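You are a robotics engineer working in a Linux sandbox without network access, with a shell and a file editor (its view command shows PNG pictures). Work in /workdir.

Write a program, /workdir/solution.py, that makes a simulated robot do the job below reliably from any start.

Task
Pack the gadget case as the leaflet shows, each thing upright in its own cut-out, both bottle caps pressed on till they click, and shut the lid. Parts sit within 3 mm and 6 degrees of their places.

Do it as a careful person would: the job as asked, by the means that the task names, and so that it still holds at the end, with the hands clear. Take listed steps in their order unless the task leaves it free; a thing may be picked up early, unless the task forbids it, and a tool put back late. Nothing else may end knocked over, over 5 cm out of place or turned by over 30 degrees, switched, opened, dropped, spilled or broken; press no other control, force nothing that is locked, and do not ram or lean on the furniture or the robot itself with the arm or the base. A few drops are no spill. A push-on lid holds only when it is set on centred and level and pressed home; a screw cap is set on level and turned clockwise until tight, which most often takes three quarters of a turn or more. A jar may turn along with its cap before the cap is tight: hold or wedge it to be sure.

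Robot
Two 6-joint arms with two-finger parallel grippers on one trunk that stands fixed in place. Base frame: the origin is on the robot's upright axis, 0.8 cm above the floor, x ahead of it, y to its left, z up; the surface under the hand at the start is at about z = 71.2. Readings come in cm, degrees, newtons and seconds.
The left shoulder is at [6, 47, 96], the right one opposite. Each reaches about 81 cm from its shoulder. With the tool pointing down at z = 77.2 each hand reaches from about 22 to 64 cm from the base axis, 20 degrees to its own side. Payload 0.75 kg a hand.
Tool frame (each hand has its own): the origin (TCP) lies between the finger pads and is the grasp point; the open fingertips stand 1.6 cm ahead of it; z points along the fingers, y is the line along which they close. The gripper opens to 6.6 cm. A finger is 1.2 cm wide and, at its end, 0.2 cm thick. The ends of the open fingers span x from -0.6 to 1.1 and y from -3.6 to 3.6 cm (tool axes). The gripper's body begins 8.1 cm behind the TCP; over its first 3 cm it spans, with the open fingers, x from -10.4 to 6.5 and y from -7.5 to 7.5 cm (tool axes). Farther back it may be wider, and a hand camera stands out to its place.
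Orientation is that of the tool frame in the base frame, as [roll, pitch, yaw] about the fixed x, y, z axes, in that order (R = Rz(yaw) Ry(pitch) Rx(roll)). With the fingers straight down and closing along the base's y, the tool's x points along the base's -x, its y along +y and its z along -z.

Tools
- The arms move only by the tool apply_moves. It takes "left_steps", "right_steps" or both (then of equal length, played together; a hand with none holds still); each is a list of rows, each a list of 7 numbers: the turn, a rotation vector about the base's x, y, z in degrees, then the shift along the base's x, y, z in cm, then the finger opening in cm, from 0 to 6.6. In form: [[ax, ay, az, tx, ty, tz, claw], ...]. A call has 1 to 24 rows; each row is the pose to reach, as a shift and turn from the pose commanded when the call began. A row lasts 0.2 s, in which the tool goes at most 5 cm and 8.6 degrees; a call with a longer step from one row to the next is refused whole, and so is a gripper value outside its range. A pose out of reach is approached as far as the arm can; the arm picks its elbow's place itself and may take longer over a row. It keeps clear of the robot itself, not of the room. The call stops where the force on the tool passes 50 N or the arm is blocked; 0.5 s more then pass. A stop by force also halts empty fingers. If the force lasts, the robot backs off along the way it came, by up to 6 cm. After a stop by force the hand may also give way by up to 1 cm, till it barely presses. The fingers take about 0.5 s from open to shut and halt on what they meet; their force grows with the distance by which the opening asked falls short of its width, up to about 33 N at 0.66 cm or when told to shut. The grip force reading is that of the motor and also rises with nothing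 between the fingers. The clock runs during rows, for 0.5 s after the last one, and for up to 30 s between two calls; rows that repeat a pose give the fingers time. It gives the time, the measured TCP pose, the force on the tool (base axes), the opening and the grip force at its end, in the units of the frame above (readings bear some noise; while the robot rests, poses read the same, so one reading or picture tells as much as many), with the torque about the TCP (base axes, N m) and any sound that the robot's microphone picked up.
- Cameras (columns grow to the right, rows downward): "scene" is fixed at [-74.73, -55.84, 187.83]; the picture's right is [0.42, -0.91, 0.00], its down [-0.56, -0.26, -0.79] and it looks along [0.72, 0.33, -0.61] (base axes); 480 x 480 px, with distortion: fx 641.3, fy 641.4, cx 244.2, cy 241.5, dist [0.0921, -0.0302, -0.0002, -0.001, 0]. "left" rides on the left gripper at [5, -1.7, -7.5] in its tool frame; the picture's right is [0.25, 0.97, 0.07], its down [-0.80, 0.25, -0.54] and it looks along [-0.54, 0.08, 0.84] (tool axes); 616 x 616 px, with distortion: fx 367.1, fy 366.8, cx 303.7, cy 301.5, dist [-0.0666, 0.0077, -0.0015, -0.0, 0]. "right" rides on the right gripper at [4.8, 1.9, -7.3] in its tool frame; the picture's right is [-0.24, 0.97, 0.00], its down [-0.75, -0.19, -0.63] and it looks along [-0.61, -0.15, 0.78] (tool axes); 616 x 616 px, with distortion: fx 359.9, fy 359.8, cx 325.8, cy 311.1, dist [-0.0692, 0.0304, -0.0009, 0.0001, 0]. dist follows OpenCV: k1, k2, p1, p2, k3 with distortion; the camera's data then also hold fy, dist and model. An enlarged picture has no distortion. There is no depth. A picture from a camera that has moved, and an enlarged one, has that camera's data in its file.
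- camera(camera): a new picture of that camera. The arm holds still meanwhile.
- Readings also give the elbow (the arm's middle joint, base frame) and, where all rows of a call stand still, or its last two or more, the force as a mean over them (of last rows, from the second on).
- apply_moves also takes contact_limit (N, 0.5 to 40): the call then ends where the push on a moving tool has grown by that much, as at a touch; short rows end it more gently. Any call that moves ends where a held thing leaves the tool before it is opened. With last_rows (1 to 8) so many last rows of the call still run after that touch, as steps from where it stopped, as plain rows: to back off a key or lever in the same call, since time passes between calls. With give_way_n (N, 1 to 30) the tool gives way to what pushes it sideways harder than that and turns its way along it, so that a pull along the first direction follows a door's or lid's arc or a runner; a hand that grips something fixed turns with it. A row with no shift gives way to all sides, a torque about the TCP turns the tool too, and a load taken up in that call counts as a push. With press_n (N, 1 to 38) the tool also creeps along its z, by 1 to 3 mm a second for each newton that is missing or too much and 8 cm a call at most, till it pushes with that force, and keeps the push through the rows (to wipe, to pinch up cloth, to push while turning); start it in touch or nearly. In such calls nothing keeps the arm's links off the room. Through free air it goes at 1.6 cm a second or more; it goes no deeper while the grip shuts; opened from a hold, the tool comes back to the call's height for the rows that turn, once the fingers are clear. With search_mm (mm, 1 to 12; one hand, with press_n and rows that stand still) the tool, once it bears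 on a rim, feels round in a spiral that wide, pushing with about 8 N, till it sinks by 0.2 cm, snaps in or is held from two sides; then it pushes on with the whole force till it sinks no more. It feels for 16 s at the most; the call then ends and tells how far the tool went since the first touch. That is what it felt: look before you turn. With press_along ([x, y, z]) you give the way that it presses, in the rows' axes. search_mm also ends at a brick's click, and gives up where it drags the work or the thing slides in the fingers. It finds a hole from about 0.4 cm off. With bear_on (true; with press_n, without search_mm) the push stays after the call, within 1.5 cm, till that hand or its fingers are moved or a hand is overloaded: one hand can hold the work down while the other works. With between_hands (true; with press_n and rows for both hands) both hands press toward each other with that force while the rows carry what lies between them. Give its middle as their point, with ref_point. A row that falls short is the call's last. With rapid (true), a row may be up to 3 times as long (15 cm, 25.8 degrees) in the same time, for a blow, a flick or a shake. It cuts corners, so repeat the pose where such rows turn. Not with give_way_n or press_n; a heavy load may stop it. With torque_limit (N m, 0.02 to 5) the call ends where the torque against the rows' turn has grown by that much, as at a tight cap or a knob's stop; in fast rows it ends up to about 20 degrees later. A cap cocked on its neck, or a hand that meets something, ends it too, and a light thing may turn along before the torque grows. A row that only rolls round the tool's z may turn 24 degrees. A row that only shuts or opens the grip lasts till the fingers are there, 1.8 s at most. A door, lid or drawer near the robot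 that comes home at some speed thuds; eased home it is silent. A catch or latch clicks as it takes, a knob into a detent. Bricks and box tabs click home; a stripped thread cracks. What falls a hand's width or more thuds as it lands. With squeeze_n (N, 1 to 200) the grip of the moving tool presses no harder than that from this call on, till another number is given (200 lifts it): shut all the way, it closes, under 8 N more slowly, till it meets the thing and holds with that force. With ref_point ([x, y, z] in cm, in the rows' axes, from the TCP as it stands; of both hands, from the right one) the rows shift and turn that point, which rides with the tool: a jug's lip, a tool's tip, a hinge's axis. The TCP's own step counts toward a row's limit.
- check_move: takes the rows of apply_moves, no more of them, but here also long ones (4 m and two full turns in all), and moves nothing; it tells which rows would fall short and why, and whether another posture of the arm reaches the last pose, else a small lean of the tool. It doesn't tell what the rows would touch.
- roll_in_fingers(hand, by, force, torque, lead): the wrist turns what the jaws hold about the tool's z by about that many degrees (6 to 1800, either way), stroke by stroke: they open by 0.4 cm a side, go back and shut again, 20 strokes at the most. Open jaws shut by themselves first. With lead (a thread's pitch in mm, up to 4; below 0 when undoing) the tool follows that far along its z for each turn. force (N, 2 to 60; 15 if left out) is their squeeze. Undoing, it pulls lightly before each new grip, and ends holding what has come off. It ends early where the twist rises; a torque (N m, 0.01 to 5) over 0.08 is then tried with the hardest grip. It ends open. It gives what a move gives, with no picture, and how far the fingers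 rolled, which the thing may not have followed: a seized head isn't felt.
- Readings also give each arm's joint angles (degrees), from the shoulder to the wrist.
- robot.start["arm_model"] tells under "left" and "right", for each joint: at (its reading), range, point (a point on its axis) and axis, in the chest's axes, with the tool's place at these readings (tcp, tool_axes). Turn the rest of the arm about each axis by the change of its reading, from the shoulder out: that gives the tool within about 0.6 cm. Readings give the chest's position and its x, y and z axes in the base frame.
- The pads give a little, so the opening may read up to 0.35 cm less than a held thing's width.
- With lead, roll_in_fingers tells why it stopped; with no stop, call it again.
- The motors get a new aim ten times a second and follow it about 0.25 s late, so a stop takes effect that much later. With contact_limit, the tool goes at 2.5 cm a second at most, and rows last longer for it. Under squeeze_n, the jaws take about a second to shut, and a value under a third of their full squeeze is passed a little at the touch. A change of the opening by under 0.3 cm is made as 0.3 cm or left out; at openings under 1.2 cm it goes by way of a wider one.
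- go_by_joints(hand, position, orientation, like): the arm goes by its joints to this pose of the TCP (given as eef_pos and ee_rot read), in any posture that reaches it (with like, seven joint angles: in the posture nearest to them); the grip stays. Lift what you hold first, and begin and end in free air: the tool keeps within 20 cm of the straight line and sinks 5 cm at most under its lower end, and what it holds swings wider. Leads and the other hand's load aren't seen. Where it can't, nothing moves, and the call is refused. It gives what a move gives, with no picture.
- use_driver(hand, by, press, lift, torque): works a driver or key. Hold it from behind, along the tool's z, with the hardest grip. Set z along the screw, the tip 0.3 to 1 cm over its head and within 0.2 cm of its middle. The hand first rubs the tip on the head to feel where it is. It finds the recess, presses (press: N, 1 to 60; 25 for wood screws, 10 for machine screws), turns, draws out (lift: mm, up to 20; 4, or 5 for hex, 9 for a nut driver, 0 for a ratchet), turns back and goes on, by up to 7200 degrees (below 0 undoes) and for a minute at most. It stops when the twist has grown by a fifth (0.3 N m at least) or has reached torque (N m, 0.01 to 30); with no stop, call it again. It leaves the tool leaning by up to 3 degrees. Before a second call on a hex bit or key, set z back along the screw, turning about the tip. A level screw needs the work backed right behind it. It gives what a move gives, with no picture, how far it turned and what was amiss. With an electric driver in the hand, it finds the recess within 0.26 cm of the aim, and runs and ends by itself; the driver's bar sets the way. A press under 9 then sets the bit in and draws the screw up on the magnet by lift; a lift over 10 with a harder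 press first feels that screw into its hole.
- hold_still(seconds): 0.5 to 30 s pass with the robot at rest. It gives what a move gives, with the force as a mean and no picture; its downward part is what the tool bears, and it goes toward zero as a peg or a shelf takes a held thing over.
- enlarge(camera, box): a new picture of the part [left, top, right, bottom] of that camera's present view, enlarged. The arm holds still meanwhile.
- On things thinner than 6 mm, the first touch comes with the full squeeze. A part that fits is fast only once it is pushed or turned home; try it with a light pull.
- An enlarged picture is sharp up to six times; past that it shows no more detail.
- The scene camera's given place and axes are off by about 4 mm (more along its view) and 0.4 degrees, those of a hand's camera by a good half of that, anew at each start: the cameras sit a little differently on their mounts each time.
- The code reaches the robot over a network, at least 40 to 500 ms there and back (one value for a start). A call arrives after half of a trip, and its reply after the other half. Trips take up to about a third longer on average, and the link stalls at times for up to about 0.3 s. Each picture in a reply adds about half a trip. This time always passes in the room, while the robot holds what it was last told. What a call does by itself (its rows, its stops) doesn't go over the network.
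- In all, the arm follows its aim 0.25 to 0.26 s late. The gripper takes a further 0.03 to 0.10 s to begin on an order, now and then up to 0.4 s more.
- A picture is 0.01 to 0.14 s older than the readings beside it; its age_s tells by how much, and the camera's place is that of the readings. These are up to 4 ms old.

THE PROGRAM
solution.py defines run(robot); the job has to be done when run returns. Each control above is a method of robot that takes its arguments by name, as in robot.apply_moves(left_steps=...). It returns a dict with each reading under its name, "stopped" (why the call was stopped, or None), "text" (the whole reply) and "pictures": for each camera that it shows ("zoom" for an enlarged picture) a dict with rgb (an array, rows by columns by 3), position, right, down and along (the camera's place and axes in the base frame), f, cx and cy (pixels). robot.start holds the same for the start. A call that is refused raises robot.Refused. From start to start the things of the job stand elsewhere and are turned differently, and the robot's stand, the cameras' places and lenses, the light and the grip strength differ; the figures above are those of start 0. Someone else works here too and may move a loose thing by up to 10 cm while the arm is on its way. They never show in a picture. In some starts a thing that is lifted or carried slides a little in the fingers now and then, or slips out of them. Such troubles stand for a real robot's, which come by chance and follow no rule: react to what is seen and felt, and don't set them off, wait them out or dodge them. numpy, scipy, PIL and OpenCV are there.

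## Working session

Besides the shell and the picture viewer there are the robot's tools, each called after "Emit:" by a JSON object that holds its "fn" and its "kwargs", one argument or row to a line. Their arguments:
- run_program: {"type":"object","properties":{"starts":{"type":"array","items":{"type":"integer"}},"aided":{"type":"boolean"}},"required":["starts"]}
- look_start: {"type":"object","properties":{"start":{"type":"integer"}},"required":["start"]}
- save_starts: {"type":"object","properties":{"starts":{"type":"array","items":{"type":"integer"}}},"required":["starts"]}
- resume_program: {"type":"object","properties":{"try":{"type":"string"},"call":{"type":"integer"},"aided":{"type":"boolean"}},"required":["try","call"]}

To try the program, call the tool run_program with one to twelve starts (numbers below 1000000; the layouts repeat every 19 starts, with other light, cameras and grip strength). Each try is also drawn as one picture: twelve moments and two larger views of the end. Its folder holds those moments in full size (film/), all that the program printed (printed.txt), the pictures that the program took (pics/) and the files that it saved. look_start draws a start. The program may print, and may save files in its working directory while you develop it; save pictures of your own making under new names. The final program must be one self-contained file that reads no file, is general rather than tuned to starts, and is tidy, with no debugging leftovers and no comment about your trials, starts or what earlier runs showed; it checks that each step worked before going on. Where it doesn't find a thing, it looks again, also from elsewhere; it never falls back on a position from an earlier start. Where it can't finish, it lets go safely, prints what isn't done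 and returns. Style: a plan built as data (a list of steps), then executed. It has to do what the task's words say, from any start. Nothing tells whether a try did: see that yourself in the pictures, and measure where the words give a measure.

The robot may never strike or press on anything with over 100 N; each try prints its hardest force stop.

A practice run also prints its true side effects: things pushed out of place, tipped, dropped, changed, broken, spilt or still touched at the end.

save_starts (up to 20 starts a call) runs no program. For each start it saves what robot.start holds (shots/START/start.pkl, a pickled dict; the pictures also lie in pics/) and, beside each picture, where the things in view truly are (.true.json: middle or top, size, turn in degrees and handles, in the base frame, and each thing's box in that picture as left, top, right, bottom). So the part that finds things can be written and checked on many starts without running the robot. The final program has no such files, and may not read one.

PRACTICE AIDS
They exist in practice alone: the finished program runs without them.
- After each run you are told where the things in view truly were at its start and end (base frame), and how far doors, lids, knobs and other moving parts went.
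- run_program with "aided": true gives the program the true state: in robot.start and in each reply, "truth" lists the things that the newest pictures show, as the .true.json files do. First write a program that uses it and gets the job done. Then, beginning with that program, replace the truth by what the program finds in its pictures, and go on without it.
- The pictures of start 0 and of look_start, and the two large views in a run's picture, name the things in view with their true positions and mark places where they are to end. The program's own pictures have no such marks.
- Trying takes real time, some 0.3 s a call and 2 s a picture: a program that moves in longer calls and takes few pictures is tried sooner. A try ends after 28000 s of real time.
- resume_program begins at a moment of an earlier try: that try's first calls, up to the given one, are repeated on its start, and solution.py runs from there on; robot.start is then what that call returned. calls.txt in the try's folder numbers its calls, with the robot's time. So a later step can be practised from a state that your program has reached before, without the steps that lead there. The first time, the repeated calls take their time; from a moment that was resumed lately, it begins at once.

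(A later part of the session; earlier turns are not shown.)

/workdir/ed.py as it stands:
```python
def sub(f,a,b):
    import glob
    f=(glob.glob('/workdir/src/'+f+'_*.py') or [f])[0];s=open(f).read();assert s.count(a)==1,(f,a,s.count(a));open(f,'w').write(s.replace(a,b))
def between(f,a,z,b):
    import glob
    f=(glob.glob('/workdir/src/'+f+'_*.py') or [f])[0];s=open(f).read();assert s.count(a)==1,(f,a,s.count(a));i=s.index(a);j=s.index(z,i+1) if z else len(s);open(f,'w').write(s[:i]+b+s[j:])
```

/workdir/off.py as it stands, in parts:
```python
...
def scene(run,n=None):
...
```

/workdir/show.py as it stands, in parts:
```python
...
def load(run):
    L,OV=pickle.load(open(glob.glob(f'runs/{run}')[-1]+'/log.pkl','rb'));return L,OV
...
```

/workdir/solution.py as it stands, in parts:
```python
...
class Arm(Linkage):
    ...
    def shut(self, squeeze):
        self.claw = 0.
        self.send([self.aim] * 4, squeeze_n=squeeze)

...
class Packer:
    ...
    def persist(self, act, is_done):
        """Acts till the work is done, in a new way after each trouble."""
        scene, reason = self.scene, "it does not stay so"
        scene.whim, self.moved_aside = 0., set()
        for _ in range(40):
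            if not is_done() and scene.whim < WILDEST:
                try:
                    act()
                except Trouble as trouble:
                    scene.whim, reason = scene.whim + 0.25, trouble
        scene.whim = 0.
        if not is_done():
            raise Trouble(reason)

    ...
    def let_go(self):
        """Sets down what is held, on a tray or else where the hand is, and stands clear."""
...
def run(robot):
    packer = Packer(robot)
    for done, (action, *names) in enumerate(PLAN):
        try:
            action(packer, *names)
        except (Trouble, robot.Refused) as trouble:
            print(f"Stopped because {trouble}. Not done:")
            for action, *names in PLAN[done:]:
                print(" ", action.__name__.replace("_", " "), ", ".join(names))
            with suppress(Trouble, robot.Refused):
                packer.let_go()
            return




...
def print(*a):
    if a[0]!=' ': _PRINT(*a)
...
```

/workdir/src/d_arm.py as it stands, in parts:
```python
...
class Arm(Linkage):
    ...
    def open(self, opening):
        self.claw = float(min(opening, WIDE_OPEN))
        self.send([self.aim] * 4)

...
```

```bash
cd /workdir && sed -n '/^class Tray/,/^def make_things/p' src/b_bodies.py; sed -n '/^def make_case/,$p' src/b_bodies.py; cat src/c_vision.py; cat build.sh
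```

```text
class Tray(Body):
    """A tray, with a fence beyond its outer side that stands for the room's other things."""

    scale = 1.
    FLOOR, RIM = 0.27, 0.9

    def __init__(self, frame, length, width, side):
        rims = [block((0.3, width), 0, self.RIM, (x * length / 2, 0)) for x in (-1, 1)]
        rims += [block((length, 0.3), 0, self.RIM, (0, y * width / 2)) for y in (-1, 1)]
        fence = block((40, 10), 0, 18, (8, side * (width / 2 + 10.5)))
        fence.certainty = 0.05
        super().__init__("tray", [block((length, width), 0, self.FLOOR), *rims, fence])
        self.put(frame)


def make_things():
def make_case(things):
    size = (19.2, 26.8)
    front, back = block((10.1, 26.1), 0, 1.58, (-4.2, 0)), block((8.1, 26.1), 0, 2.77, (5.2, 0))
    divider = block((0.36, 26), 0, 4.51, (0.98, 0))
    walls = [block((0.34, 25.6), 0, 4.85, (x, 0)) for x in (-9.39, 9.39)]
    walls += [block((18, 0.34), 0, 4.85, (0, y)) for y in (-13.19, 13.19)]
    posts = [block((1.1, 1.1), 0, 3.72, at) for at in product((-8.65, 0.15), (-12.5, 12.5))]
    rows = [(front, -4.19, {"battery bank": 8.85, "folding charger": 2.91,
                            "fast charger": -2.33, "mouse": -8.37}),
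            (back, 5.21, {"cologne": 9.99, "lip balm": 5.085, "adaptor": 0.285,
                         "flashlight": -4.89, "mist bottle": -9.81})]
    cut_outs = [CutOut(things[name], foam, x, y, 0.4)
                for foam, x, row in rows for name, y in row.items()]
    creases = [ring((0.36, 26), 0, 4.51, (0.98, 0)), ring(size, 0.82, 4.92, inset=0.32)]
    hull = prism(size, 0.82, [(0, 0.13), (0, 4.56), (0.3, 4.9)])
    return Holder("case", hull, [front, back, divider] + walls + posts, creases, cut_outs)


def make_insert(things):
    foam = block((9.82, 25.83), 0.3, 1.1)
    tab = pebble((5, 1), 1, 4, 0.35, (0, 0.08))
    row = {"earbud case": 9.23, "card reader": 3.96, "cable reel": -4.6, "mint tin": -10.18}
    cut_outs = [CutOut(things[name], foam, 0, y, 0.3) for name, y in row.items()]
    return Holder("insert", foam, [foam, tab], [], cut_outs, tab)


class Fingers(Body):
    """The two fingers in the tool's frame: their tips, then their roots."""

    scale, spacing = 1., 0.15
    TIP, PAD, HALF_END = np.array([(0.36, 0, 1.55), (0.33, 0, 0.95), (0.48, 0.16, 0)])
    # Cross-sections: z, the span in x, the span outward from the opening.
    TIPS = [(1.55, (-0.12, 0.84), (0, 0.16)), (-3, (-1.72, 1.78), (0.43, 2.09))]
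    ROOTS = [(-2.2, (-1.6, 1.9), (0.25, 1.85)), (-4, (-2.2, 3.3), (0.4, 2.5)),
             (-5.8, (-2.6, 3.1), (0.55, 2.7)), (-8, (-1.8, 2), (0.7, 2.6))]

    def __init__(self, opening):
        super().__init__("fingers", [
            Solid([(x, side * (opening / 2 + y), z) for z, xs, ys in part for x in xs for y in ys])
            for part in (self.TIPS, self.ROOTS) for side in (1, -1)])

    def lines(self, eye):
        return [Line(tip.silhouette(eye), 1, 1., self.solids) for tip in self.solids[:2]]

    def edges(self, frame, eye, others=()):
        edges = super().edges(frame, eye, others)
        return Edges(*(column[edges.points[:, 2] > -0.9] for column in edges))
# ---------------------------------------------------------------- seeing

# pose: the fit. information, pull: the picture's own cost round that pose, d'Id - 2 pull'd.
# match: how much of the outline in view lies on edges. seen: how much outline is in view.
Fit = namedtuple("Fit", "pose covariance information pull match seen")
OPPONENT = np.float32([[1 / 3, 1 / 3, 1 / 3], [0.6, -0.6, 0], [0.35, 0.35, -0.7]])
DOTS = 30


@cache
def stamp_of(mark):
    """A picture of a mark, with DOTS pixels to the cm."""
    ink = cv2.putText(np.zeros((140, 460), np.uint8), mark.text, (20, 105), cv2.FONT_HERSHEY_DUPLEX, 4, 255, 13)
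    if mark.text == ".":
        ink = cv2.circle(0 * ink, (70, 70), 60, 255, -1)
    x, y, width, height = cv2.boundingRect(ink)
    stamp = cv2.resize(np.float32(ink[y:y + height, x:x + width]) * mark.ink,
                       (round(mark.width * DOTS), round(mark.height * DOTS)), interpolation=cv2.INTER_AREA)
    return cv2.GaussianBlur(np.pad(stamp, 5), (0, 0), 1)


def lookup(image, pixels):
    grid = pixels.astype(np.float32).reshape(len(pixels), -1, 2)
    values = cv2.remap(image, grid, None, cv2.INTER_LINEAR, borderMode=cv2.BORDER_REPLICATE)
    return values.reshape(pixels.shape[:-1] + image.shape[2:])


def told_pose(picture):
    """The camera's pose that came with a picture."""
    camera = pose(*picture["position"])
    camera[:3, :3] = Rotation.from_matrix(np.c_[picture["right"], picture["down"], picture["along"]]).as_matrix()
    return camera


class View:
    """A picture, freed of its distortion, with the camera's pose."""

    def __init__(self, picture, camera):
        self.camera, self.told = camera, told_pose(picture)
        self.lens = np.array([[picture["f"], 0, picture["cx"]],
                              [0, picture.get("fy", picture["f"]), picture["cy"]], [0, 0, 1.]])
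        height, width = picture["rgb"].shape[:2]
        grid = cv2.initUndistortRectifyMap(self.lens, np.array(picture.get("dist", [0.] * 5)),
                                           None, self.lens, (width, height), cv2.CV_32FC1)
        self.rgb = cv2.remap(np.uint8(picture["rgb"]), *grid, cv2.INTER_CUBIC,
                             borderMode=cv2.BORDER_REPLICATE)
        self.tones = cv2.transform(np.float32(self.rgb), OPPONENT)
        self.open = np.pad(np.ones((height - 8, width - 8), np.float32), 4)
        self.maps = {}
        self.arm = self.q = None

    @property
    def eye(self):
        return self.camera[:3, 3]

    def sway(self, frame):
        """The covariance that the arm's own errors give to a pose seen in this view."""
        return spread(frame, 0.06, 0.2, self.arm.true_frames(self.q)[5])

    def project(self, frame, points):
        rays = moved(inv(self.camera) @ frame, points)
        return rays[..., :2] / np.maximum(rays[..., 2:], 0.3) * np.diag(self.lens)[:2] + self.lens[:2, 2]

    def cover(self, frame, solids, margin):
        """Leaves out the part of the picture that these solids fill."""
        self.maps.clear()
        for solid in solids:
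            hull = cv2.convexHull(self.project(frame, solid.points).astype(np.int32))
            cv2.fillConvexPoly(self.open, hull, 0)
            cv2.polylines(self.open, [hull], True, 0, 2 * margin)

    def strike(self, frame, edges):
        """Leaves out a narrow band along these edges."""
        self.maps.clear()
        for point, (x, y) in zip(edges.points, self.project(frame, edges.points)):
            cv2.circle(self.open, (round(x), round(y)), round(0.25 * self.pixels_per_cm(frame, point[None])), 0, -1)

    def pixels_per_cm(self, frame, points):
        return self.lens[0, 0] / np.median(norm(moved(frame, points) - self.eye, axis=1))

    def normals(self, frame, edges):
        """Where the edges lie in the picture, and their outward normals there."""
        pixels = self.project(frame, edges.points)
        ahead = self.project(frame, edges.points + 0.01 * edges.directions) - pixels
        ahead /= norm(ahead, axis=1, keepdims=True) + 1e-9
        return pixels, np.c_[-ahead[:, 1], ahead[:, 0]]

    def evidence(self, step):
        """Shrunk maps of how likely an edge is: 16 ways of getting lighter, 8 of changing."""
        if step not in self.maps:
            tones, free = (cv2.resize(image, None, fx=1 / step, fy=1 / step,
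                                      interpolation=cv2.INTER_AREA)
                           for image in (self.tones, self.open))
            gx, gy = (cv2.Scharr(tones, -1, k, 1 - k, scale=1 / 32) for k in (1, 0))
            xx, xy, yy = ((a * b) @ np.ones(3, np.float32) for a, b in ((gx, gx), (gx, gy), (gy, gy)))
            total = np.sqrt(xx + yy)
            ridge = np.maximum(total - 0.9 * cv2.GaussianBlur(total, (0, 0), 1.2), 0) ** 2
            free = np.float32(free > 0.99)
            strength = free * ridge / (ridge + 1)
            maps = np.empty((24,) + free.shape, np.float32)
            for k in range(8):
                c, s = math.cos(k * math.pi / 8), math.sin(k * math.pi / 8)
                aligned = (c * c * xx + 2 * c * s * xy + s * s * yy) / (xx + yy + 1e-3)
                edge = strength * np.clip(4 * aligned - 2.85, 0, 1)
                lighter = c * gx[..., 0] + s * gy[..., 0] > 0
                maps[k] = cv2.GaussianBlur(edge * lighter, (0, 0), 1.1)
                maps[k + 16] = cv2.GaussianBlur(edge, (0, 0), 1.1)
                maps[k + 8] = maps[k + 16] - maps[k]
            self.maps[step] = np.int8((np.minimum(170 * maps, 100) - 20) * free)
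        return self.maps[step]

    def scores(self, frame, edges, poses, tolerance):
        """How well edges that were made for the frame suit each of many poses near it."""
        if len(edges.points) < 5:
            return np.zeros(len(poses))
        wanted = tolerance * self.pixels_per_cm(frame, edges.points) / 1.4
        step = min((1, 1.5, 2, 3, 4, 6, 8, 12), key=lambda s: abs(math.log(s / wanted)))
        maps = self.evidence(step)
        normal = self.normals(frame, edges)[1]
        way = np.round(np.arctan2(normal[:, 1], normal[:, 0]) * 8 / math.pi).astype(np.int32)
        layer = np.where(edges.side == 0, 16 + way % 8, (way + 8 * (edges.side < 0)) % 16)
        shrink = np.array([[1, 0, 0.5], [0, 1, 0.5], [0, 0, step]])
        cameras = np.float32(shrink @ self.lens @ inv(self.camera)[:3] @ poses)
        points = np.float32(np.c_[edges.points, np.ones(len(layer))].T)
        u, v, w = (cameras[:, k] @ points for k in range(3))
        w = 1 / np.maximum(w, 0.1)
        height, width = maps.shape[1:]
        row, column = (np.int32(np.clip(a * w, 0, n - 1)) for a, n in ((v, height), (u, width)))
        values = maps.take((np.int32(layer) * height + row) * width + column)
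        return values @ np.float32(edges.weight / edges.weight.sum() / 100)

    def coloured(self, body):
        """A mask of what may be the body by its hue, be it paler or deeper."""
        if body.colour is None:
            return self.open
        own, hues = (t[..., 1:] / (t[..., :1] + 15) for t in (OPPONENT @ body.colour, self.tones))
        depth = np.clip(hues @ own / (own @ own), 0.35, 1.7)
        return self.open * (norm(hues - depth[..., None] * own, axis=2) < 0.13)

    def area(self, body, frame):
        """A mask of what shows of the body at this pose."""
        outline = cv2.convexHull(np.int32(self.project(body.sized(frame), body.points)))
        return cv2.fillConvexPoly(np.zeros_like(self.open), outline, 1) * self.open > 0

    def hue_share(self, body, frame):
        inside = self.coloured(body)[self.area(body, frame)]
        return inside.sum() / (len(inside) + 1)

    def patchiness(self, body, frame):
        """How much of a plain body's area at this pose is unlike the rest of it."""
        inside = self.tones[self.area(body, frame)]
        return (norm(inside - np.median(inside, 0), axis=1) > 40).mean() if len(inside) else 0.

    def legible(self, thing, frame):
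        """How clearly, from 0 to 1, the mark shows where it would be at this pose; NaN if hidden."""
        mark, stamp, frame = thing.mark, stamp_of(thing.mark), thing.sized(frame)
        place = pose(mark.x, 0, thing.size[2]) if mark.z is None else FACES[5]
        eye = moved(inv(frame), self.eye)
        if mark.z:
            place = pose(z=mark.z, yaw=math.degrees(math.atan2(eye[1], eye[0]))) @ pose(thing.size[0] / 2, pitch=90)
        x, y = np.meshgrid(*((n / 2 + 3.5 - np.arange(n + 8)) / DOTS for n in stamp.shape), indexing="ij")
        pixels, eye = self.project(frame @ place, np.dstack([x, y, 0 * x])), moved(inv(place), eye)
        if lookup(self.open, pixels).mean() < 0.7 or eye[2] < 0.2 * norm(eye):
            return math.nan
        patch, stamp = (image - cv2.GaussianBlur(image, (0, 0), 3)
                        for image in (lookup(self.tones, pixels)[..., 0], stamp))
        return max(0., cv2.matchTemplate(patch, stamp, cv2.TM_CCOEFF_NORMED).max()) ** 2

    def vote(self, thing, frame):
        """How much the thing's mark speaks for this pose, or against it."""
        return np.nan_to_num(self.legible(thing, frame) - (0.05 if thing.is_round else 0.12)) if thing.mark else 0.

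    def offsets(self, pixels, normal, side, grain, reach):
        """The way along each normal to the likeliest edge, and how clear that edge is."""
        steps = np.arange(-reach - 1.5, reach + 1.6, 0.5)
        across = pixels[:, None] + grain * steps[:, None] * normal[:, None]
        lengthwise = grain * np.c_[normal[:, 1], -normal[:, 0]][:, None]
        tones = cv2.GaussianBlur(self.tones, (0, 0), 0.65 * grain)
        profiles = [lookup(tones, across + k * lengthwise) for k in (-2.4, -1.2, 0, 1.2, 2.4)]
        slope = 2 * np.gradient(np.mean(profiles, 0), axis=1)
        change, askew = norm(slope, axis=2), norm(profiles[0] - profiles[-1], axis=2) / 2
        peak = ((change > np.roll(change, 1, 1)) & (change >= np.roll(change, -1, 1))
                & (abs(steps) <= reach) & (slope[..., 0] * side[:, None] >= 0))
        appeal = peak * change ** 0.7 * np.exp(-1.4 * (steps / reach) ** 2)
        best = appeal.argmax(1).clip(1, len(steps) - 2)
        a, b, c = (change[np.arange(len(best)), best + k] for k in (-1, 0, 1))
        between = np.clip(0.25 * (a - c) / np.minimum(a - 2 * b + c, -1e-6), -0.25, 0.25)
        clear = peak.any(1) * b ** 3 / (b ** 3 + 16 + askew[np.arange(len(best)), best] ** 3)
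        return grain * (steps[best] + between), clear

    def fit(self, body, guess, covariance, others=()):
        """The pose near the guess at which the body's outline lies on the picture's edges."""
        frame = hunt([self], body, guess, covariance, others)
        prior = inv(covariance + 1e-12 * np.eye(6))
        for reach in (4, 2.5):
            edges = body.edges(frame, self.eye, others)
            if len(edges.points):
                shown = lookup(self.open, self.project(frame, edges.points)) > 0.99
                edges = Edges(*(column[shown] for column in edges))
            seen = edges.weight.sum() * body.spacing
            if seen < 1.5:
                return Fit(guess, covariance, np.zeros((6, 6)), np.zeros(6), 0., 0.)
            grain = max(1., 0.045 * self.pixels_per_cm(frame, edges.points))
            for _ in range(3):
                pixels, normal = self.normals(frame, edges)
                offset, clear = self.offsets(pixels, normal, edges.side, grain, reach)
                rate = np.array([((self.project(frame @ nudge, edges.points) - pixels) * normal).sum(1)
                                 for nudge in twist(1e-4 * np.eye(6))]) / 1e-4
                trust = edges.weight * clear / (1 + (2 * offset / (grain * reach)) ** 2) ** 2
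                trust /= (0.7 * grain) ** 2 * (1 + trust.sum() / 60)
                information, pull = rate * trust @ rate.T, rate * trust @ offset
                change = np.linalg.solve(information + prior, pull - prior @ untwist(inv(guess) @ frame))
                frame = frame @ twist(change)
        hits = clear * np.exp(-0.5 * ((offset - change @ rate) / grain) ** 2)
        return Fit(frame, inv(information + prior), information, pull - information @ change,
                   np.average(hits, weights=edges.weight), seen)


def hunt(views, body, frame, covariance, others):
    """A rough pose: the best of random ones, drawn ever closer together."""
    random = np.random.default_rng(0)
    root = np.linalg.cholesky(covariance + 1e-12 * np.eye(6))
    outlines = {view: body.edges(frame, view.eye, others) for view in views}
    points = np.concatenate([edges.points for edges in outlines.values()])
    if len(points) < 5:
        return frame
    draws = random.normal(size=(3000, 6)) * 1.2
    tolerance = min(0.6, 0.5 * np.std([moved(t, points) - points for t in twist(draws[:20] @ root.T)]) + 0.05)
    for _ in range(3 + int(tolerance / 0.09)):
        poses = frame @ twist(draws @ root.T)
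        score = sum(view.scores(frame, edges, poses, tolerance) for view, edges in outlines.items())
        best = draws[np.argsort(0.003 * (draws ** 2).sum(1) - score)[:40]]
        jitter = random.multivariate_normal(np.zeros(6), 0.5 * np.cov(best.T), 500)
        draws = np.r_[best, best[random.integers(0, 20, 500)] + jitter]
        tolerance = max(0.75 * tolerance, min(tolerance, 0.12))
    return frame @ twist(root @ best[0])


def sweep(views, body, turns, centre, reach, grid, count, relief=None):
    """The best few poses of a body, out of these turns at every place round the centre.

    The body stands as high as the centre, or rests on the relief."""
    tiles = math.ceil(reach / (16 * grid))
    side = 2 * reach / tiles
    cells = np.array(list(product(np.arange(grid - side, side, 2 * grid) / 2, repeat=2)))
    may_show, found = {view: cv2.dilate(view.coloured(body), np.ones((7, 7))) for view in views}, []
    for corner, turn in product(product((np.arange(tiles) + 0.5) * side - reach, repeat=2), turns):
        places = centre + np.pad(cells + corner, ((0, 0), (0, 1))) + turn[:3, 3]
        if relief:
            places[:, 2] = relief.resting_heights(turn, places)
        middle = pose(*turn[:3, 2] * body.size[2] / 2)
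        hues = sum(lookup(mask, view.project(middle, places)) for view, mask in may_show.items())
        places = places[hues > 0.5 * len(views)]
        if len(places):
            poses = np.tile(turn, (len(places), 1, 1))
            poses[:, :3, 3] = places
            frame = poses.mean(0)
            score = sum(view.scores(frame, body.edges(frame, view.eye), poses, grid) for view in views)
            found.append((score.max(), poses[score.argmax()]))
    best = []
    for score, frame in sorted(found, key=lambda entry: -entry[0]):
        if score > 0.05 and len(best) < count and all(norm((frame - other)[:3, 3]) > 4 * grid for other in best):
            best.append(frame)
    return best


def locate(views, body, guess, covariance, others):
    """The pose near the guess that suits several views best, and each view's own fit there."""
    frame, prior = hunt(views, body, guess, covariance, others), inv(covariance)
    frame = hunt(views, body, frame, 0.25 * covariance, others)
    for _ in range(2):
        normal, slope, fits = prior, -prior @ untwist(inv(guess) @ frame), []
        for view in views:
            fit = view.fit(body, frame, view.sway(frame) + 0.01 * covariance, others)
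            soften = inv(np.eye(6) + fit.information @ view.sway(frame))
            normal = normal + soften @ fit.information
            slope = slope + soften @ (fit.pull + fit.information @ untwist(inv(frame) @ fit.pose))
            fits.append((view, fit))
        frame = frame @ twist(np.linalg.solve(normal, slope))
    return frame, fits
#!/bin/sh
# build.sh [dev]
cd /workdir; python - "$@" <<'P'
import glob,sys
s='\n\n'.join(open(f).read() for f in sorted(glob.glob('src/[a-z]_*.py')))
for f in sys.argv[1:]: s+='\n\n'+open(f).read()
open('solution.py','w').write(s);compile(s,'solution.py','exec');print(s.count('\n'),'lines')
P
```

```bash
cd /workdir && cat > t41.py <<'E'
import glob,cv2,numpy as np
# find the leaflet in hand pictures by feature matching, rectify, and show its first row of panels
sift=cv2.SIFT_create(3000)
ref=cv2.imread('runs/033_start69/pics/596_right.png')
ref=cv2.rotate(ref,cv2.ROTATE_180)
cv2.imwrite('tmp/a.png',cv2.resize(ref[90:330,150:460],None,fx=2.5,fy=2.5,interpolation=cv2.INTER_CUBIC))
E
python t41.py
```

```text
(no output)
```

View /workdir/tmp/a.png

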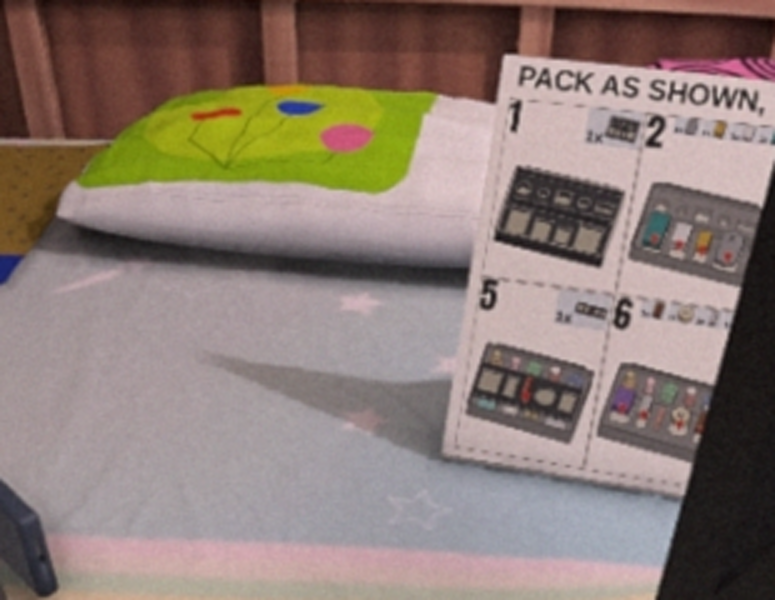

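```bash
cd /workdir && cat > t41.py <<'E'
import glob,cv2,numpy as np,json
sift=cv2.SIFT_create(4000)
ref=cv2.rotate(cv2.imread('runs/033_start69/pics/596_right.png'),cv2.ROTATE_180)
ref=cv2.resize(ref[90:330,150:460],None,fx=2.5,fy=2.5,interpolation=cv2.INTER_CUBIC)
H=cv2.getPerspectiveTransform(np.float32([[510,100],[645,112],[585,467],[455,447]]),np.float32([[5,40],[105,40],[105,280],[5,280]]))
ref=cv2.warpPerspective(ref,H,(190,290));k0,d0=sift.detectAndCompute(ref,None)
out=[]
for r in sorted(glob.glob('runs/03[023]_start*')+glob.glob('runs/02[57]_start*'))[:36]:
    best=(0,None);c=[]
    for p in glob.glob(r+'/pics/*_right.json')+glob.glob(r+'/pics/*_left.json'):
        J=json.load(open(p));a=J.get('along') or J.get('camera',{}).get('along')
        c.append((a[0],p))
    for _,p in sorted(c)[::-1][:14]:
        im=cv2.imread(p[:-4]+'png');k,d=sift.detectAndCompute(im,None)
        if d is None or len(k)<5: continue
        m=[a for a,b in cv2.BFMatcher().knnMatch(d0,d,k=2) if a.distance<.8*b.distance]
        if len(m)<8: continue
        H,ok=cv2.findHomography(np.float32([k[x.trainIdx].pt for x in m]),np.float32([k0[x.queryIdx].pt for x in m]),cv2.RANSAC,3)
        if H is None: continue
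        w=cv2.warpPerspective(im,H,(410,165))[35:,100:];s=min(ok.sum(),30)*(w.mean(2)>70).mean()
        if s>best[0]: best=(s,w)
    if best[0]>6: out.append(cv2.putText(cv2.resize(best[1],(250,105)),r[-2:],(0,100),0,.5,(0,0,255),1))
out+=[0*out[0]]*(-len(out)%6)
cv2.imwrite('tmp/a.png',np.vstack([np.hstack(out[i:i+6]) for i in range(0,len(out),6)]))
E
python t41.py
```

```text
(no output)
```

View /workdir/tmp/a.png

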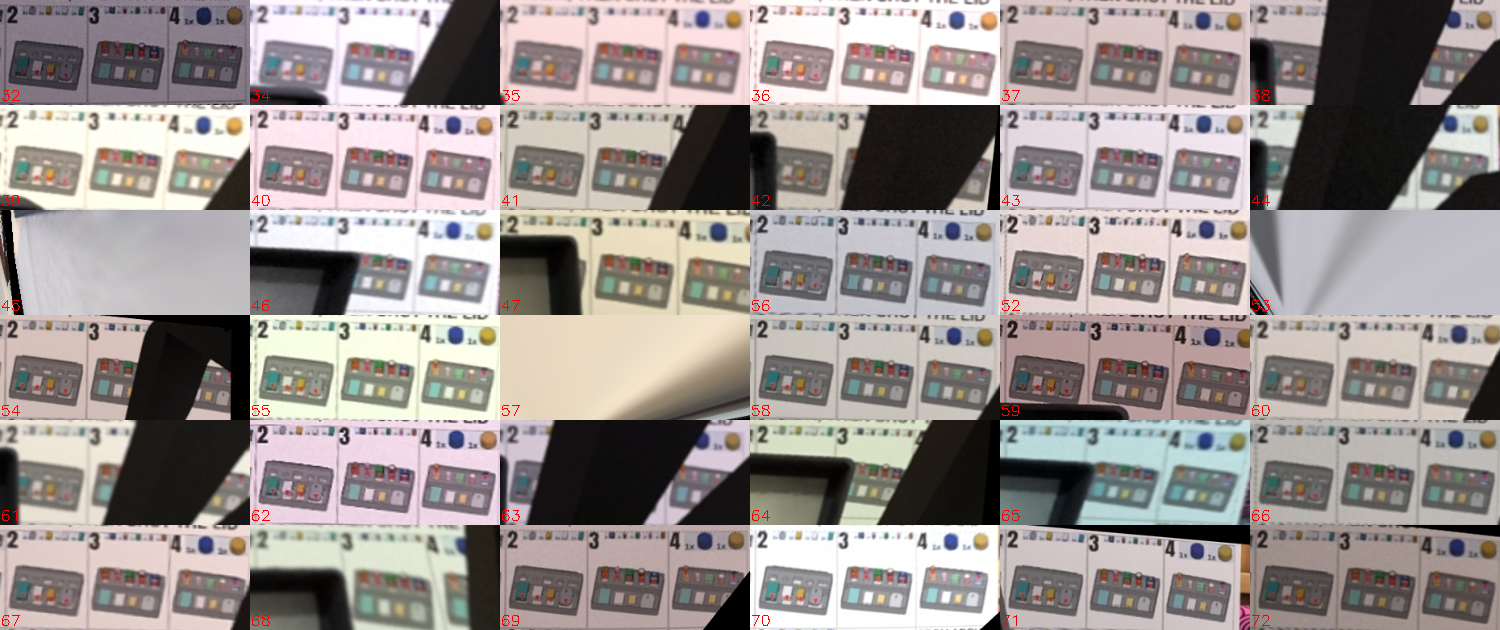

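```bash
cd /workdir && python - <<'E'
from ed import *
sub('h','''                except Trouble as trouble:
                    scene.whim, reason = scene.whim + 0.25, trouble
''','''                except Trouble as trouble:
                    print(f"Trying again because {trouble}.")
                    scene.whim, reason = scene.whim + 0.25, trouble
''')
sub('z','''                packer.let_go()
            return
''','''                packer.let_go()
            return
    print("The case is packed and shut.")
''')
sub('b','''"adaptor": 0.285,
                         "flashlight"''','''"adaptor": 0.285,
                          "flashlight"''')
E
./build.sh; cp -r src src_034; awk 'length>120' solution.py | wc -l; grep -n "#" solution.py | grep -v -- "-----" | cut -c1-150
```

```text
2243 lines
2
110:# The turns that lay a box on each of its faces, the upright one first.
158:# side: +1 where the outside of the line is the lighter, -1 where it is the darker, else 0.
159:# owners: solids that cannot hide the line. through: openings that the sight must pass.
162:# What tells which way round a thing is: light (+1) or dark (-1) ink on its top,
163:# else on its side at z, or on its foot where z is 0.
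183:    # One that has fallen may lie any way up. One that was dropped is yet to be taken up again.
185:    # The turns that leave the outline about as it is, what speaks for each, and the one believed.
357:            # A grip on the tab squashes all of the foam along the line between the pads.
434:    # On end it tends to roll onto its back; set down leaning, it tips onto its foot.
500:    # Cross-sections: z, the span in x, the span outward from the opening.
520:# pose: the fit. information, pull: the picture's own cost round that pose, d'Id - 2 pull'd.
521:# match: how much of the outline in view lies on edges. seen: how much outline is in view.
806:# The ball (x, y, z, radius) that fills the bracket on the back of the hand.
808:# How far readings are apt to be off. Joints: offsets, give per N m, play (degrees);
809:# then twists of the shoulder's stand and of the camera's mount.
1154:# How far ahead and how high the shelf on the robot's trunk reaches.
1308:        # Whim grows with each trouble: it gives other ways a turn, and eases the demands.
1700:# tool: the tool's pose in the thing's frame. play: how much wider than the thing the fingers open.
1851:        # Held by its tab's thin side, the insert is too short to come to rest on the posts.
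1977:        # The insert comes down nearer to the divider than to the front wall, which is the higher.
```

Emit:
{"fn": "run_program", "kwargs": {
  "starts": [73,74,75,76,77,78,79,80]
}}

```text
start 73: the program ran to its end; ended at 1403 s after 572 calls; force stops 0; side effects: none; picture: runs/034_start73/film.png
truly, at the start (base frame, cm): gadget case middle [44.8, 5.4, 75.1], turned -85.0 degrees; foam insert middle [57.5, -22.8, 75.0], turned 98.0 degrees; mini battery bank middle [39.5, -14.6, 74.2], turned 99.0 degrees; folding charger middle [33.7, 25.6, 74.3], turned -15.0 degrees; fast charger middle [41.1, 46.0, 74.3], turned -109.0 degrees; travel mouse middle [51.1, 45.4, 74.4], turned -68.0 degrees; cologne bottle middle [44.6, -23.8, 76.2], turned -140.0 degrees; lip balm middle [48.5, -28.4, 76.2], turned 135.0 degrees; travel adaptor middle [30.1, 46.0, 75.6], turned 102.0 degrees; mini flashlight middle [53.1, 38.5, 76.3], turned 104.0 degrees; body mist bottle middle [43.1, 33.7, 76.1], turned 7.0 degrees; earbud case middle [51.9, 28.2, 74.2], turned -54.0 degrees; card reader middle [38.7, -23.5, 74.0], turned -72.0 degrees; cable reel middle [34.0, 36.0, 74.1], turned -122.0 degrees; mint tin middle [42.0, 27.7, 74.0], turned 103.0 degrees; cologne cap middle [37.8, -34.5, 73.8], turned 53.0 degrees
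truly, at the end (base frame, cm): gadget case middle [44.7, 5.4, 75.1], turned -85.0 degrees; cologne bottle middle [49.0, 15.7, 76.4], turned 105.0 degrees; lip balm middle [49.4, 10.8, 76.4], turned 74.0 degrees; cologne cap middle [49.0, 15.7, 79.3], turned -49.0 degrees; pocket zip middle [43.0, -53.5, 82.7], slid to 0.0 (shut 0.0, open 31.0); near headboard cupboard flap middle [41.3, 67.7, 98.0], turned to -0.0 degrees (shut 0.0, open 90.0); beige goods tray middle [43.1, 35.6, 73.1], turned -87.0 degrees; lens cloth middle [29.3, 79.2, 114.6], its own corners [[20.2, 85.0, 114.9], [23.5, 70.6, 114.6], [37.9, 73.7, 114.9], [34.6, 88.0, 114.6]], 100% lying open; mobile phone middle [54.3, -56.2, 81.3], turned -83.0 degrees; phone stand arm middle [45.1, 76.0, 116.3], turned to -0.0 degrees (shut 0.0, open 70.0); folding phone stand middle [45.0, 77.2, 115.3], turned -87.0 degrees; carry handle middle [40.9, -67.3, 74.3], turned to -0.0 degrees (shut 0.0, open 85.0); cream goods tray middle [48.2, -24.1, 73.1], turned -82.0 degrees
truly, parts that move: pocket zip slides from 0 (shut) to 310 (open) mm: 0 at the start, 0 to 0 on the way, 0 at the end; near headboard cupboard flap turns from 0 (shut) to 90 (open) degrees: -0 at the start, -0 to -0 on the way, -0 at the end; phone stand arm turns from 0 (shut) to 70 (open) degrees: -0 at the start, -0 to -0 on the way, -0 at the end; carry handle turns from 0 (shut) to 85 (open) degrees: -0 at the start, -0 to -0 on the way, -0 at the end
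Trying again because the case had to be found again.
Trying again because the case had to be found again.
The case is packed and shut.

start 74: the program ran to its end; ended at 1416 s after 555 calls; force stops 0; side effects: none; picture: runs/034_start74/film.png
truly, at the start (base frame, cm): gadget case middle [45.8, 4.1, 73.6], turned -88.0 degrees; foam insert middle [57.9, -25.1, 73.5], turned 95.0 degrees; mini battery bank middle [41.7, -18.4, 72.8], turned -130.0 degrees; folding charger middle [33.8, 23.8, 72.9], turned 51.0 degrees; fast charger middle [35.3, 41.1, 72.9], turned 136.0 degrees; travel mouse middle [46.7, 44.3, 73.0], turned 92.0 degrees; cologne bottle middle [29.0, 39.7, 74.7], turned 134.0 degrees; lip balm middle [46.9, -30.4, 74.7], turned 55.0 degrees; travel adaptor middle [47.6, -26.2, 74.1], turned 47.0 degrees; mini flashlight middle [49.9, 34.8, 74.8], turned -13.0 degrees; body mist bottle middle [41.1, 33.2, 74.6], turned 30.0 degrees; earbud case middle [47.8, 26.3, 72.8], turned 76.0 degrees; card reader middle [39.8, -25.8, 72.6], turned 58.0 degrees; cable reel middle [32.0, 32.2, 72.7], turned 97.0 degrees; mint tin middle [42.1, 22.5, 72.6], turned 26.0 degrees; cologne cap middle [39.5, -29.9, 72.4], turned 100.0 degrees
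truly, at the end (base frame, cm): gadget case middle [45.7, 4.2, 73.6], turned -88.0 degrees; near headboard cupboard flap middle [34.5, 67.0, 96.6], turned to -0.0 degrees (shut 0.0, open 90.0); pocket zip middle [47.0, -53.6, 81.4], slid to -0.0 (shut 0.0, open 31.0); beige goods tray middle [39.4, 34.0, 71.8], turned -78.0 degrees; mobile phone middle [58.5, -55.2, 80.0], turned -78.0 degrees; cream goods tray middle [49.6, -25.8, 71.8], turned -85.0 degrees
truly, parts that move: near headboard cupboard flap turns from 0 (shut) to 90 (open) degrees: -0 at the start, -0 to -0 on the way, -0 at the end; pocket zip slides from 0 (shut) to 310 (open) mm: -0 at the start, -0 to -0 on the way, -0 at the end
The case is packed and shut.

start 75: the program ran to its end; ended at 1460 s after 570 calls; force stops 0; side effects: none; picture: runs/034_start75/film.png
truly, at the start (base frame, cm): gadget case middle [46.4, 12.2, 74.1], turned -62.0 degrees; foam insert middle [62.1, -11.8, 74.1], turned 128.0 degrees; mini battery bank middle [46.3, -10.7, 73.3], turned 26.0 degrees; folding charger middle [33.2, 34.5, 73.4], turned 75.0 degrees; fast charger middle [34.2, 51.4, 73.4], turned -161.0 degrees; travel mouse middle [45.4, 51.4, 73.5], turned 129.0 degrees; cologne bottle middle [50.7, 44.7, 75.2], turned 93.0 degrees; lip balm middle [57.9, -21.7, 75.3], turned 73.0 degrees; travel adaptor middle [25.7, 49.7, 74.6], turned 62.0 degrees; mini flashlight middle [53.4, -13.1, 75.4], turned -83.0 degrees; body mist bottle middle [38.5, 44.7, 75.1], turned 90.0 degrees; earbud case middle [47.9, 37.0, 73.3], turned -20.0 degrees; card reader middle [47.3, -19.2, 73.1], turned 123.0 degrees; cable reel middle [29.9, 42.0, 73.2], turned -83.0 degrees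; mint tin middle [41.7, 37.0, 73.1], turned -100.0 degrees; cologne cap middle [54.8, -26.2, 73.0], turned -91.0 degrees
truly, at the end (base frame, cm): gadget case middle [46.5, 12.1, 74.1], turned -62.0 degrees; near headboard cupboard flap middle [34.6, 73.8, 97.0], turned to 8.4 degrees (shut 0.0, open 90.0); beige goods tray middle [39.8, 43.2, 72.3], turned -72.0 degrees; pocket zip middle [56.8, -43.2, 81.9], slid to 0.0 (shut 0.0, open 31.0); lens cloth middle [20.2, 85.1, 113.8], its own corners [[10.3, 89.2, 114.1], [16.1, 75.6, 113.8], [29.7, 81.1, 114.1], [24.0, 94.6, 113.8]], 100% lying open; gadget case lid middle [46.4, 12.1, 79.2], turned to -0.0 degrees (shut 0.0, open 105.0); phone stand arm middle [36.4, 84.5, 115.7], turned to -0.0 degrees (shut 0.0, open 70.0)
truly, parts that move: near headboard cupboard flap turns from 0 (shut) to 90 (open) degrees: 8.4 at the start, 8.4 to 8.4 on the way, 8.4 at the end; pocket zip slides from 0 (shut) to 310 (open) mm: 0 at the start, 0 to 0 on the way, 0 at the end; gadget case lid turns from 0 (shut) to 105 (open) degrees: -0 at the start, -0 to -0 on the way, -0 at the end; phone stand arm turns from 0 (shut) to 70 (open) degrees: -0 at the start, -0 to -0 on the way, -0 at the end
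Trying again because the mouse has slid in the fingers.
Trying again because the case had to be found again.
The case is packed and shut.

start 76: the program ran to its end; ended at 1501 s after 650 calls; force stops 0; side effects: none; picture: runs/034_start76/film.png
truly, at the start (base frame, cm): gadget case middle [50.7, 5.5, 73.6], turned -106.0 degrees; foam insert middle [50.4, -29.2, 73.5], turned 77.0 degrees; mini battery bank middle [36.4, -17.9, 72.7], turned 75.0 degrees; folding charger middle [48.1, 27.9, 72.8], turned 65.0 degrees; fast charger middle [57.0, 44.4, 72.8], turned -58.0 degrees; travel mouse middle [67.7, 39.4, 72.9], turned 24.0 degrees; cologne bottle middle [49.1, 45.8, 74.7], turned -40.0 degrees; lip balm middle [38.7, -32.6, 74.7], turned 17.0 degrees; travel adaptor middle [39.7, -26.0, 74.1], turned 37.0 degrees; mini flashlight middle [65.6, 31.9, 74.8], turned 80.0 degrees; body mist bottle middle [59.7, 35.6, 74.5], turned 74.0 degrees; earbud case middle [65.3, 25.8, 72.7], turned -145.0 degrees; card reader middle [30.8, -22.6, 72.5], turned -81.0 degrees; cable reel middle [50.3, 35.8, 72.7], turned -65.0 degrees; mint tin middle [56.0, 28.4, 72.5], turned -100.0 degrees; cologne cap middle [27.8, -35.3, 72.4], turned 114.0 degrees
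truly, at the end (base frame, cm): gadget case middle [49.9, 5.8, 73.6], turned -107.0 degrees; foam insert middle [46.0, 7.1, 76.7], turned -107.0 degrees; mini battery bank middle [48.4, 15.2, 72.9], turned -107.0 degrees; travel mouse middle [43.7, -0.8, 73.1], turned -106.0 degrees; cologne bottle middle [57.4, 13.6, 74.8], turned 163.0 degrees; lip balm middle [56.1, 9.1, 74.9], turned -70.0 degrees; travel adaptor middle [54.7, 4.7, 74.2], turned 73.0 degrees; mini flashlight middle [53.3, 0.0, 75.0], turned 70.0 degrees; body mist bottle middle [52.0, -4.6, 74.7], turned 73.0 degrees; card reader middle [47.0, 10.6, 76.1], turned -107.0 degrees; cologne cap middle [57.4, 13.6, 77.7], turned -129.0 degrees; mist cap middle [52.0, -4.6, 77.4], turned -19.0 degrees; pocket zip middle [31.9, -51.1, 81.3], slid to -0.0 (shut 0.0, open 31.0); mobile phone middle [42.0, -57.0, 79.9], turned -100.0 degrees; carry handle middle [25.9, -63.7, 72.9], turned to -0.0 degrees (shut 0.0, open 85.0); cream goods tray middle [41.7, -27.2, 71.7], turned -103.0 degrees
truly, parts that move: pocket zip slides from 0 (shut) to 310 (open) mm: -0 at the start, -0 to -0 on the way, -0 at the end; carry handle turns from 0 (shut) to 85 (open) degrees: -0 at the start, -0 to -0 on the way, -0 at the end
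Trying again because the mouse has slid in the fingers.
Trying again because the blue cap is not where it was.
Trying again because the card reader has slid in the fingers.
The case is packed and shut.

start 77: the program ran to its end; ended at 1295 s after 516 calls; force stops 0; side effects: none; picture: runs/034_start77/film.png
truly, at the start (base frame, cm): gadget case middle [42.9, 2.0, 73.7], turned -87.0 degrees; foam insert middle [54.8, -27.8, 73.7], turned 95.0 degrees; mini battery bank middle [40.4, -19.5, 72.9], turned 93.0 degrees; folding charger middle [31.7, 26.9, 73.0], turned 42.0 degrees; fast charger middle [36.6, 44.1, 73.0], turned 26.0 degrees; travel mouse middle [48.2, 41.8, 73.1], turned -9.0 degrees; cologne bottle middle [47.9, 33.2, 74.9], turned 33.0 degrees; lip balm middle [44.0, -34.1, 74.9], turned -120.0 degrees; travel adaptor middle [42.3, -28.9, 74.3], turned -24.0 degrees; mini flashlight middle [27.4, 43.7, 75.0], turned -156.0 degrees; body mist bottle middle [38.8, 34.8, 74.7], turned 131.0 degrees; earbud case middle [49.7, 27.2, 72.9], turned 144.0 degrees; card reader middle [34.4, -25.4, 72.7], turned -137.0 degrees; cable reel middle [31.8, 34.8, 72.8], turned -119.0 degrees; mint tin middle [38.4, 28.1, 72.7], turned 140.0 degrees; cologne cap middle [35.7, -35.7, 72.6], turned 78.0 degrees
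truly, at the end (base frame, cm): gadget case middle [43.1, 2.0, 73.7], turned -87.0 degrees; near headboard cupboard flap middle [37.8, 65.0, 96.7], turned to -0.0 degrees (shut 0.0, open 90.0); pocket zip middle [39.9, -56.1, 81.4], slid to 0.0 (shut 0.0, open 31.0); lens cloth middle [25.7, 76.6, 113.4], its own corners [[16.6, 82.3, 113.7], [20.0, 67.9, 113.4], [34.4, 71.0, 113.7], [31.0, 85.3, 113.4]], 100% lying open; beige goods tray middle [39.8, 34.5, 71.9], turned -87.0 degrees; phone stand arm middle [41.6, 73.3, 115.1], turned to -0.0 degrees (shut 0.0, open 70.0); folding phone stand middle [41.5, 74.6, 114.1], turned -87.0 degrees; mobile phone middle [51.2, -58.8, 80.1], turned -83.0 degrees; cream goods tray middle [46.1, -28.5, 71.9], turned -85.0 degrees; carry handle middle [37.8, -69.9, 73.0], turned to -0.0 degrees (shut 0.0, open 85.0)
truly, parts that move: near headboard cupboard flap turns from 0 (shut) to 90 (open) degrees: -0 at the start, -0 to -0 on the way, -0 at the end; pocket zip slides from 0 (shut) to 310 (open) mm: 0 at the start, 0 to 0 on the way, 0 at the end; phone stand arm turns from 0 (shut) to 70 (open) degrees: -0 at the start, -0 to -0 on the way, -0 at the end; carry handle turns from 0 (shut) to 85 (open) degrees: -0 at the start, -0 to -0 on the way, -0 at the end
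Trying again because the adaptor is not where it was.
Trying again because the insert has slid in the fingers.
The case is packed and shut.

start 78: the program ran to its end; ended at 3026 s after 1081 calls; force stops 0; side effects: none; picture: runs/034_start78/film.png
truly, at the start (base frame, cm): gadget case middle [46.3, 5.3, 73.8], turned -85.0 degrees; foam insert middle [61.5, -22.6, 73.8], turned 98.0 degrees; mini battery bank middle [45.8, -16.4, 73.0], turned 58.0 degrees; folding charger middle [35.0, 28.0, 73.1], turned -156.0 degrees; fast charger middle [40.5, 46.0, 73.1], turned -110.0 degrees; travel mouse middle [47.5, 49.2, 73.2], turned -131.0 degrees; cologne bottle middle [51.2, -22.4, 75.0], turned -15.0 degrees; lip balm middle [49.8, -30.1, 75.0], turned -113.0 degrees; travel adaptor middle [29.7, 42.0, 74.3], turned 91.0 degrees; mini flashlight middle [51.6, 38.1, 75.1], turned 139.0 degrees; body mist bottle middle [39.9, 38.4, 74.8], turned 0.0 degrees; earbud case middle [50.5, 32.2, 73.0], turned -172.0 degrees; card reader middle [42.3, -21.4, 72.9], turned -30.0 degrees; cable reel middle [32.3, 37.2, 73.0], turned 64.0 degrees; mint tin middle [41.1, 29.2, 72.9], turned -49.0 degrees; cologne cap middle [43.5, -37.5, 72.7], turned 99.0 degrees
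truly, at the end (base frame, cm): gadget case middle [45.9, 5.7, 73.8], turned -86.0 degrees; folding charger middle [41.8, 8.2, 73.3], turned -86.0 degrees; travel mouse middle [42.6, -2.4, 73.4], turned -86.0 degrees; cable reel middle [42.2, 1.2, 76.5], turned -156.0 degrees; mint tin middle [42.7, -4.0, 76.3], turned -86.0 degrees; near headboard cupboard flap middle [36.1, 67.7, 96.9], turned to -0.0 degrees (shut 0.0, open 90.0); pocket zip middle [52.1, -52.4, 81.6], slid to 0.0 (shut 0.0, open 31.0); beige goods tray middle [41.5, 37.9, 72.1], turned -78.0 degrees; lens cloth middle [22.8, 77.8, 113.6], its own corners [[13.1, 82.4, 113.9], [18.1, 68.6, 113.6], [32.0, 73.3, 113.9], [27.0, 87.1, 113.6]], 100% lying open; phone stand arm middle [38.9, 76.5, 115.2], turned to -0.0 degrees (shut 0.0, open 70.0); folding phone stand middle [38.7, 77.6, 114.2], turned -80.0 degrees
truly, parts that move: near headboard cupboard flap turns from 0 (shut) to 90 (open) degrees: -0 at the start, -0 to -0 on the way, -0 at the end; pocket zip slides from 0 (shut) to 310 (open) mm: 0 at the start, 0 to 0 on the way, 0 at the end; phone stand arm turns from 0 (shut) to 70 (open) degrees: -0 at the start, -0 to -0 on the way, -0 at the end
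Trying again because the battery bank slipped out of the fingers.
Trying again because the mouse slipped out of the fingers.
Trying again because no arm can take the mouse to its place.
Trying again because no arm can take the mouse to its place.
Trying again because no arm can take the mouse to its place.
Trying again because no arm can take the mouse to its place.
Trying again because no arm can take the mouse to its place.
Trying again because no arm can take the mouse to its place.
Trying again because the mouse has slid in the fingers.
Trying again because the mouse has slid in the fingers.
Trying again because the case had to be found again.
Trying again because the adaptor lies another way than it seemed.
The case is packed and shut.

start 79: the program ran to its end; ended at 1410 s after 575 calls; force stops 0; side effects: none; picture: runs/034_start79/film.png
truly, at the start (base frame, cm): gadget case middle [41.2, -9.6, 73.9], turned -83.0 degrees; foam insert middle [49.7, -42.0, 73.8], turned 87.0 degrees; mini battery bank middle [35.4, -31.4, 73.0], turned 79.0 degrees; folding charger middle [37.8, 18.2, 73.1], turned 50.0 degrees; fast charger middle [45.7, 33.3, 73.1], turned 13.0 degrees; travel mouse middle [55.6, 30.4, 73.2], turned -42.0 degrees; cologne bottle middle [38.6, -41.8, 75.0], turned 84.0 degrees; lip balm middle [37.2, -46.3, 75.0], turned -46.0 degrees; travel adaptor middle [41.4, 31.1, 74.3], turned -66.0 degrees; mini flashlight middle [56.7, 23.5, 75.1], turned -172.0 degrees; body mist bottle middle [49.5, 21.7, 74.8], turned -59.0 degrees; earbud case middle [54.4, 13.0, 73.0], turned -12.0 degrees; card reader middle [30.4, -36.4, 72.8], turned -142.0 degrees; cable reel middle [41.1, 23.7, 73.0], turned 74.0 degrees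; mint tin middle [47.1, 16.0, 72.8], turned -107.0 degrees; cologne cap middle [28.8, -52.9, 72.7], turned -163.0 degrees
truly, at the end (base frame, cm): gadget case middle [41.2, -9.7, 73.9], turned -83.0 degrees; near headboard cupboard flap middle [52.6, 51.6, 96.9], turned to -0.0 degrees (shut 0.0, open 90.0); pocket zip middle [31.8, -67.7, 81.6], slid to 0.0 (shut 0.0, open 31.0); cream goods tray middle [41.1, -41.5, 72.0], turned -93.0 degrees; mobile phone middle [42.5, -72.5, 80.3], turned -93.0 degrees; beige goods tray middle [48.3, 22.9, 72.0], turned -100.0 degrees; gadget case lid middle [41.1, -9.7, 79.0], turned to -0.0 degrees (shut 0.0, open 105.0)
truly, parts that move: near headboard cupboard flap turns from 0 (shut) to 90 (open) degrees: -0 at the start, -0 to -0 on the way, -0 at the end; pocket zip slides from 0 (shut) to 310 (open) mm: 0 at the start, 0 to 0 on the way, 0 at the end; gadget case lid turns from 0 (shut) to 105 (open) degrees: -0 at the start, -0 to -0 on the way, -0 at the end
The case is packed and shut.

start 80: the program ran to its end; ended at 1481 s after 604 calls; force stops 0; side effects: none; picture: runs/034_start80/film.png
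truly, at the start (base frame, cm): gadget case middle [47.3, 3.4, 73.7], turned -90.0 degrees; foam insert middle [51.7, -28.4, 73.6], turned 86.0 degrees; mini battery bank middle [37.7, -17.5, 72.8], turned 4.0 degrees; folding charger middle [39.8, 24.3, 72.9], turned -44.0 degrees; fast charger middle [48.3, 44.5, 72.9], turned 28.0 degrees; travel mouse middle [55.2, 41.7, 73.0], turned 143.0 degrees; cologne bottle middle [56.0, 32.4, 74.9], turned 95.0 degrees; lip balm middle [43.9, -32.4, 74.9], turned 98.0 degrees; travel adaptor middle [41.1, -24.2, 74.2], turned 102.0 degrees; mini flashlight middle [41.1, 44.3, 75.0], turned -32.0 degrees; body mist bottle middle [48.9, 36.5, 74.7], turned 40.0 degrees; earbud case middle [54.4, 24.7, 72.8], turned -140.0 degrees; card reader middle [35.3, -25.4, 72.6], turned -79.0 degrees; cable reel middle [38.0, 36.0, 72.8], turned -118.0 degrees; mint tin middle [45.7, 27.1, 72.6], turned -176.0 degrees; cologne cap middle [33.7, -40.0, 72.5], turned 159.0 degrees
truly, at the end (base frame, cm): gadget case middle [47.2, 3.6, 73.7], turned -90.0 degrees; mini battery bank middle [43.1, 12.4, 73.0], turned -90.0 degrees; pocket zip middle [38.1, -54.4, 81.3], slid to 0.0 (shut 0.0, open 31.0); near headboard cupboard flap middle [49.0, 66.2, 96.6], turned to -0.0 degrees (shut 0.0, open 90.0); mobile phone middle [49.1, -58.3, 80.0], turned -89.0 degrees; cream goods tray middle [43.6, -27.9, 71.8], turned -94.0 degrees; beige goods tray middle [48.0, 34.4, 71.8], turned -91.0 degrees; carry handle middle [34.5, -68.0, 73.0], turned to -0.0 degrees (shut 0.0, open 85.0)
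truly, parts that move: pocket zip slides from 0 (shut) to 310 (open) mm: 0 at the start, 0 to 0 on the way, 0 at the end; near headboard cupboard flap turns from 0 (shut) to 90 (open) degrees: -0 at the start, -0 to -0 on the way, -0 at the end; carry handle turns from 0 (shut) to 85 (open) degrees: -0 at the start, -0 to -0 on the way, -0 at the end
Trying again because the battery bank has slid in the fingers.
Trying again because the battery bank slipped out of the fingers.
Trying again because the insert is not where it was.
Trying again because the insert has slid in the fingers.
The case is packed and shut.
```

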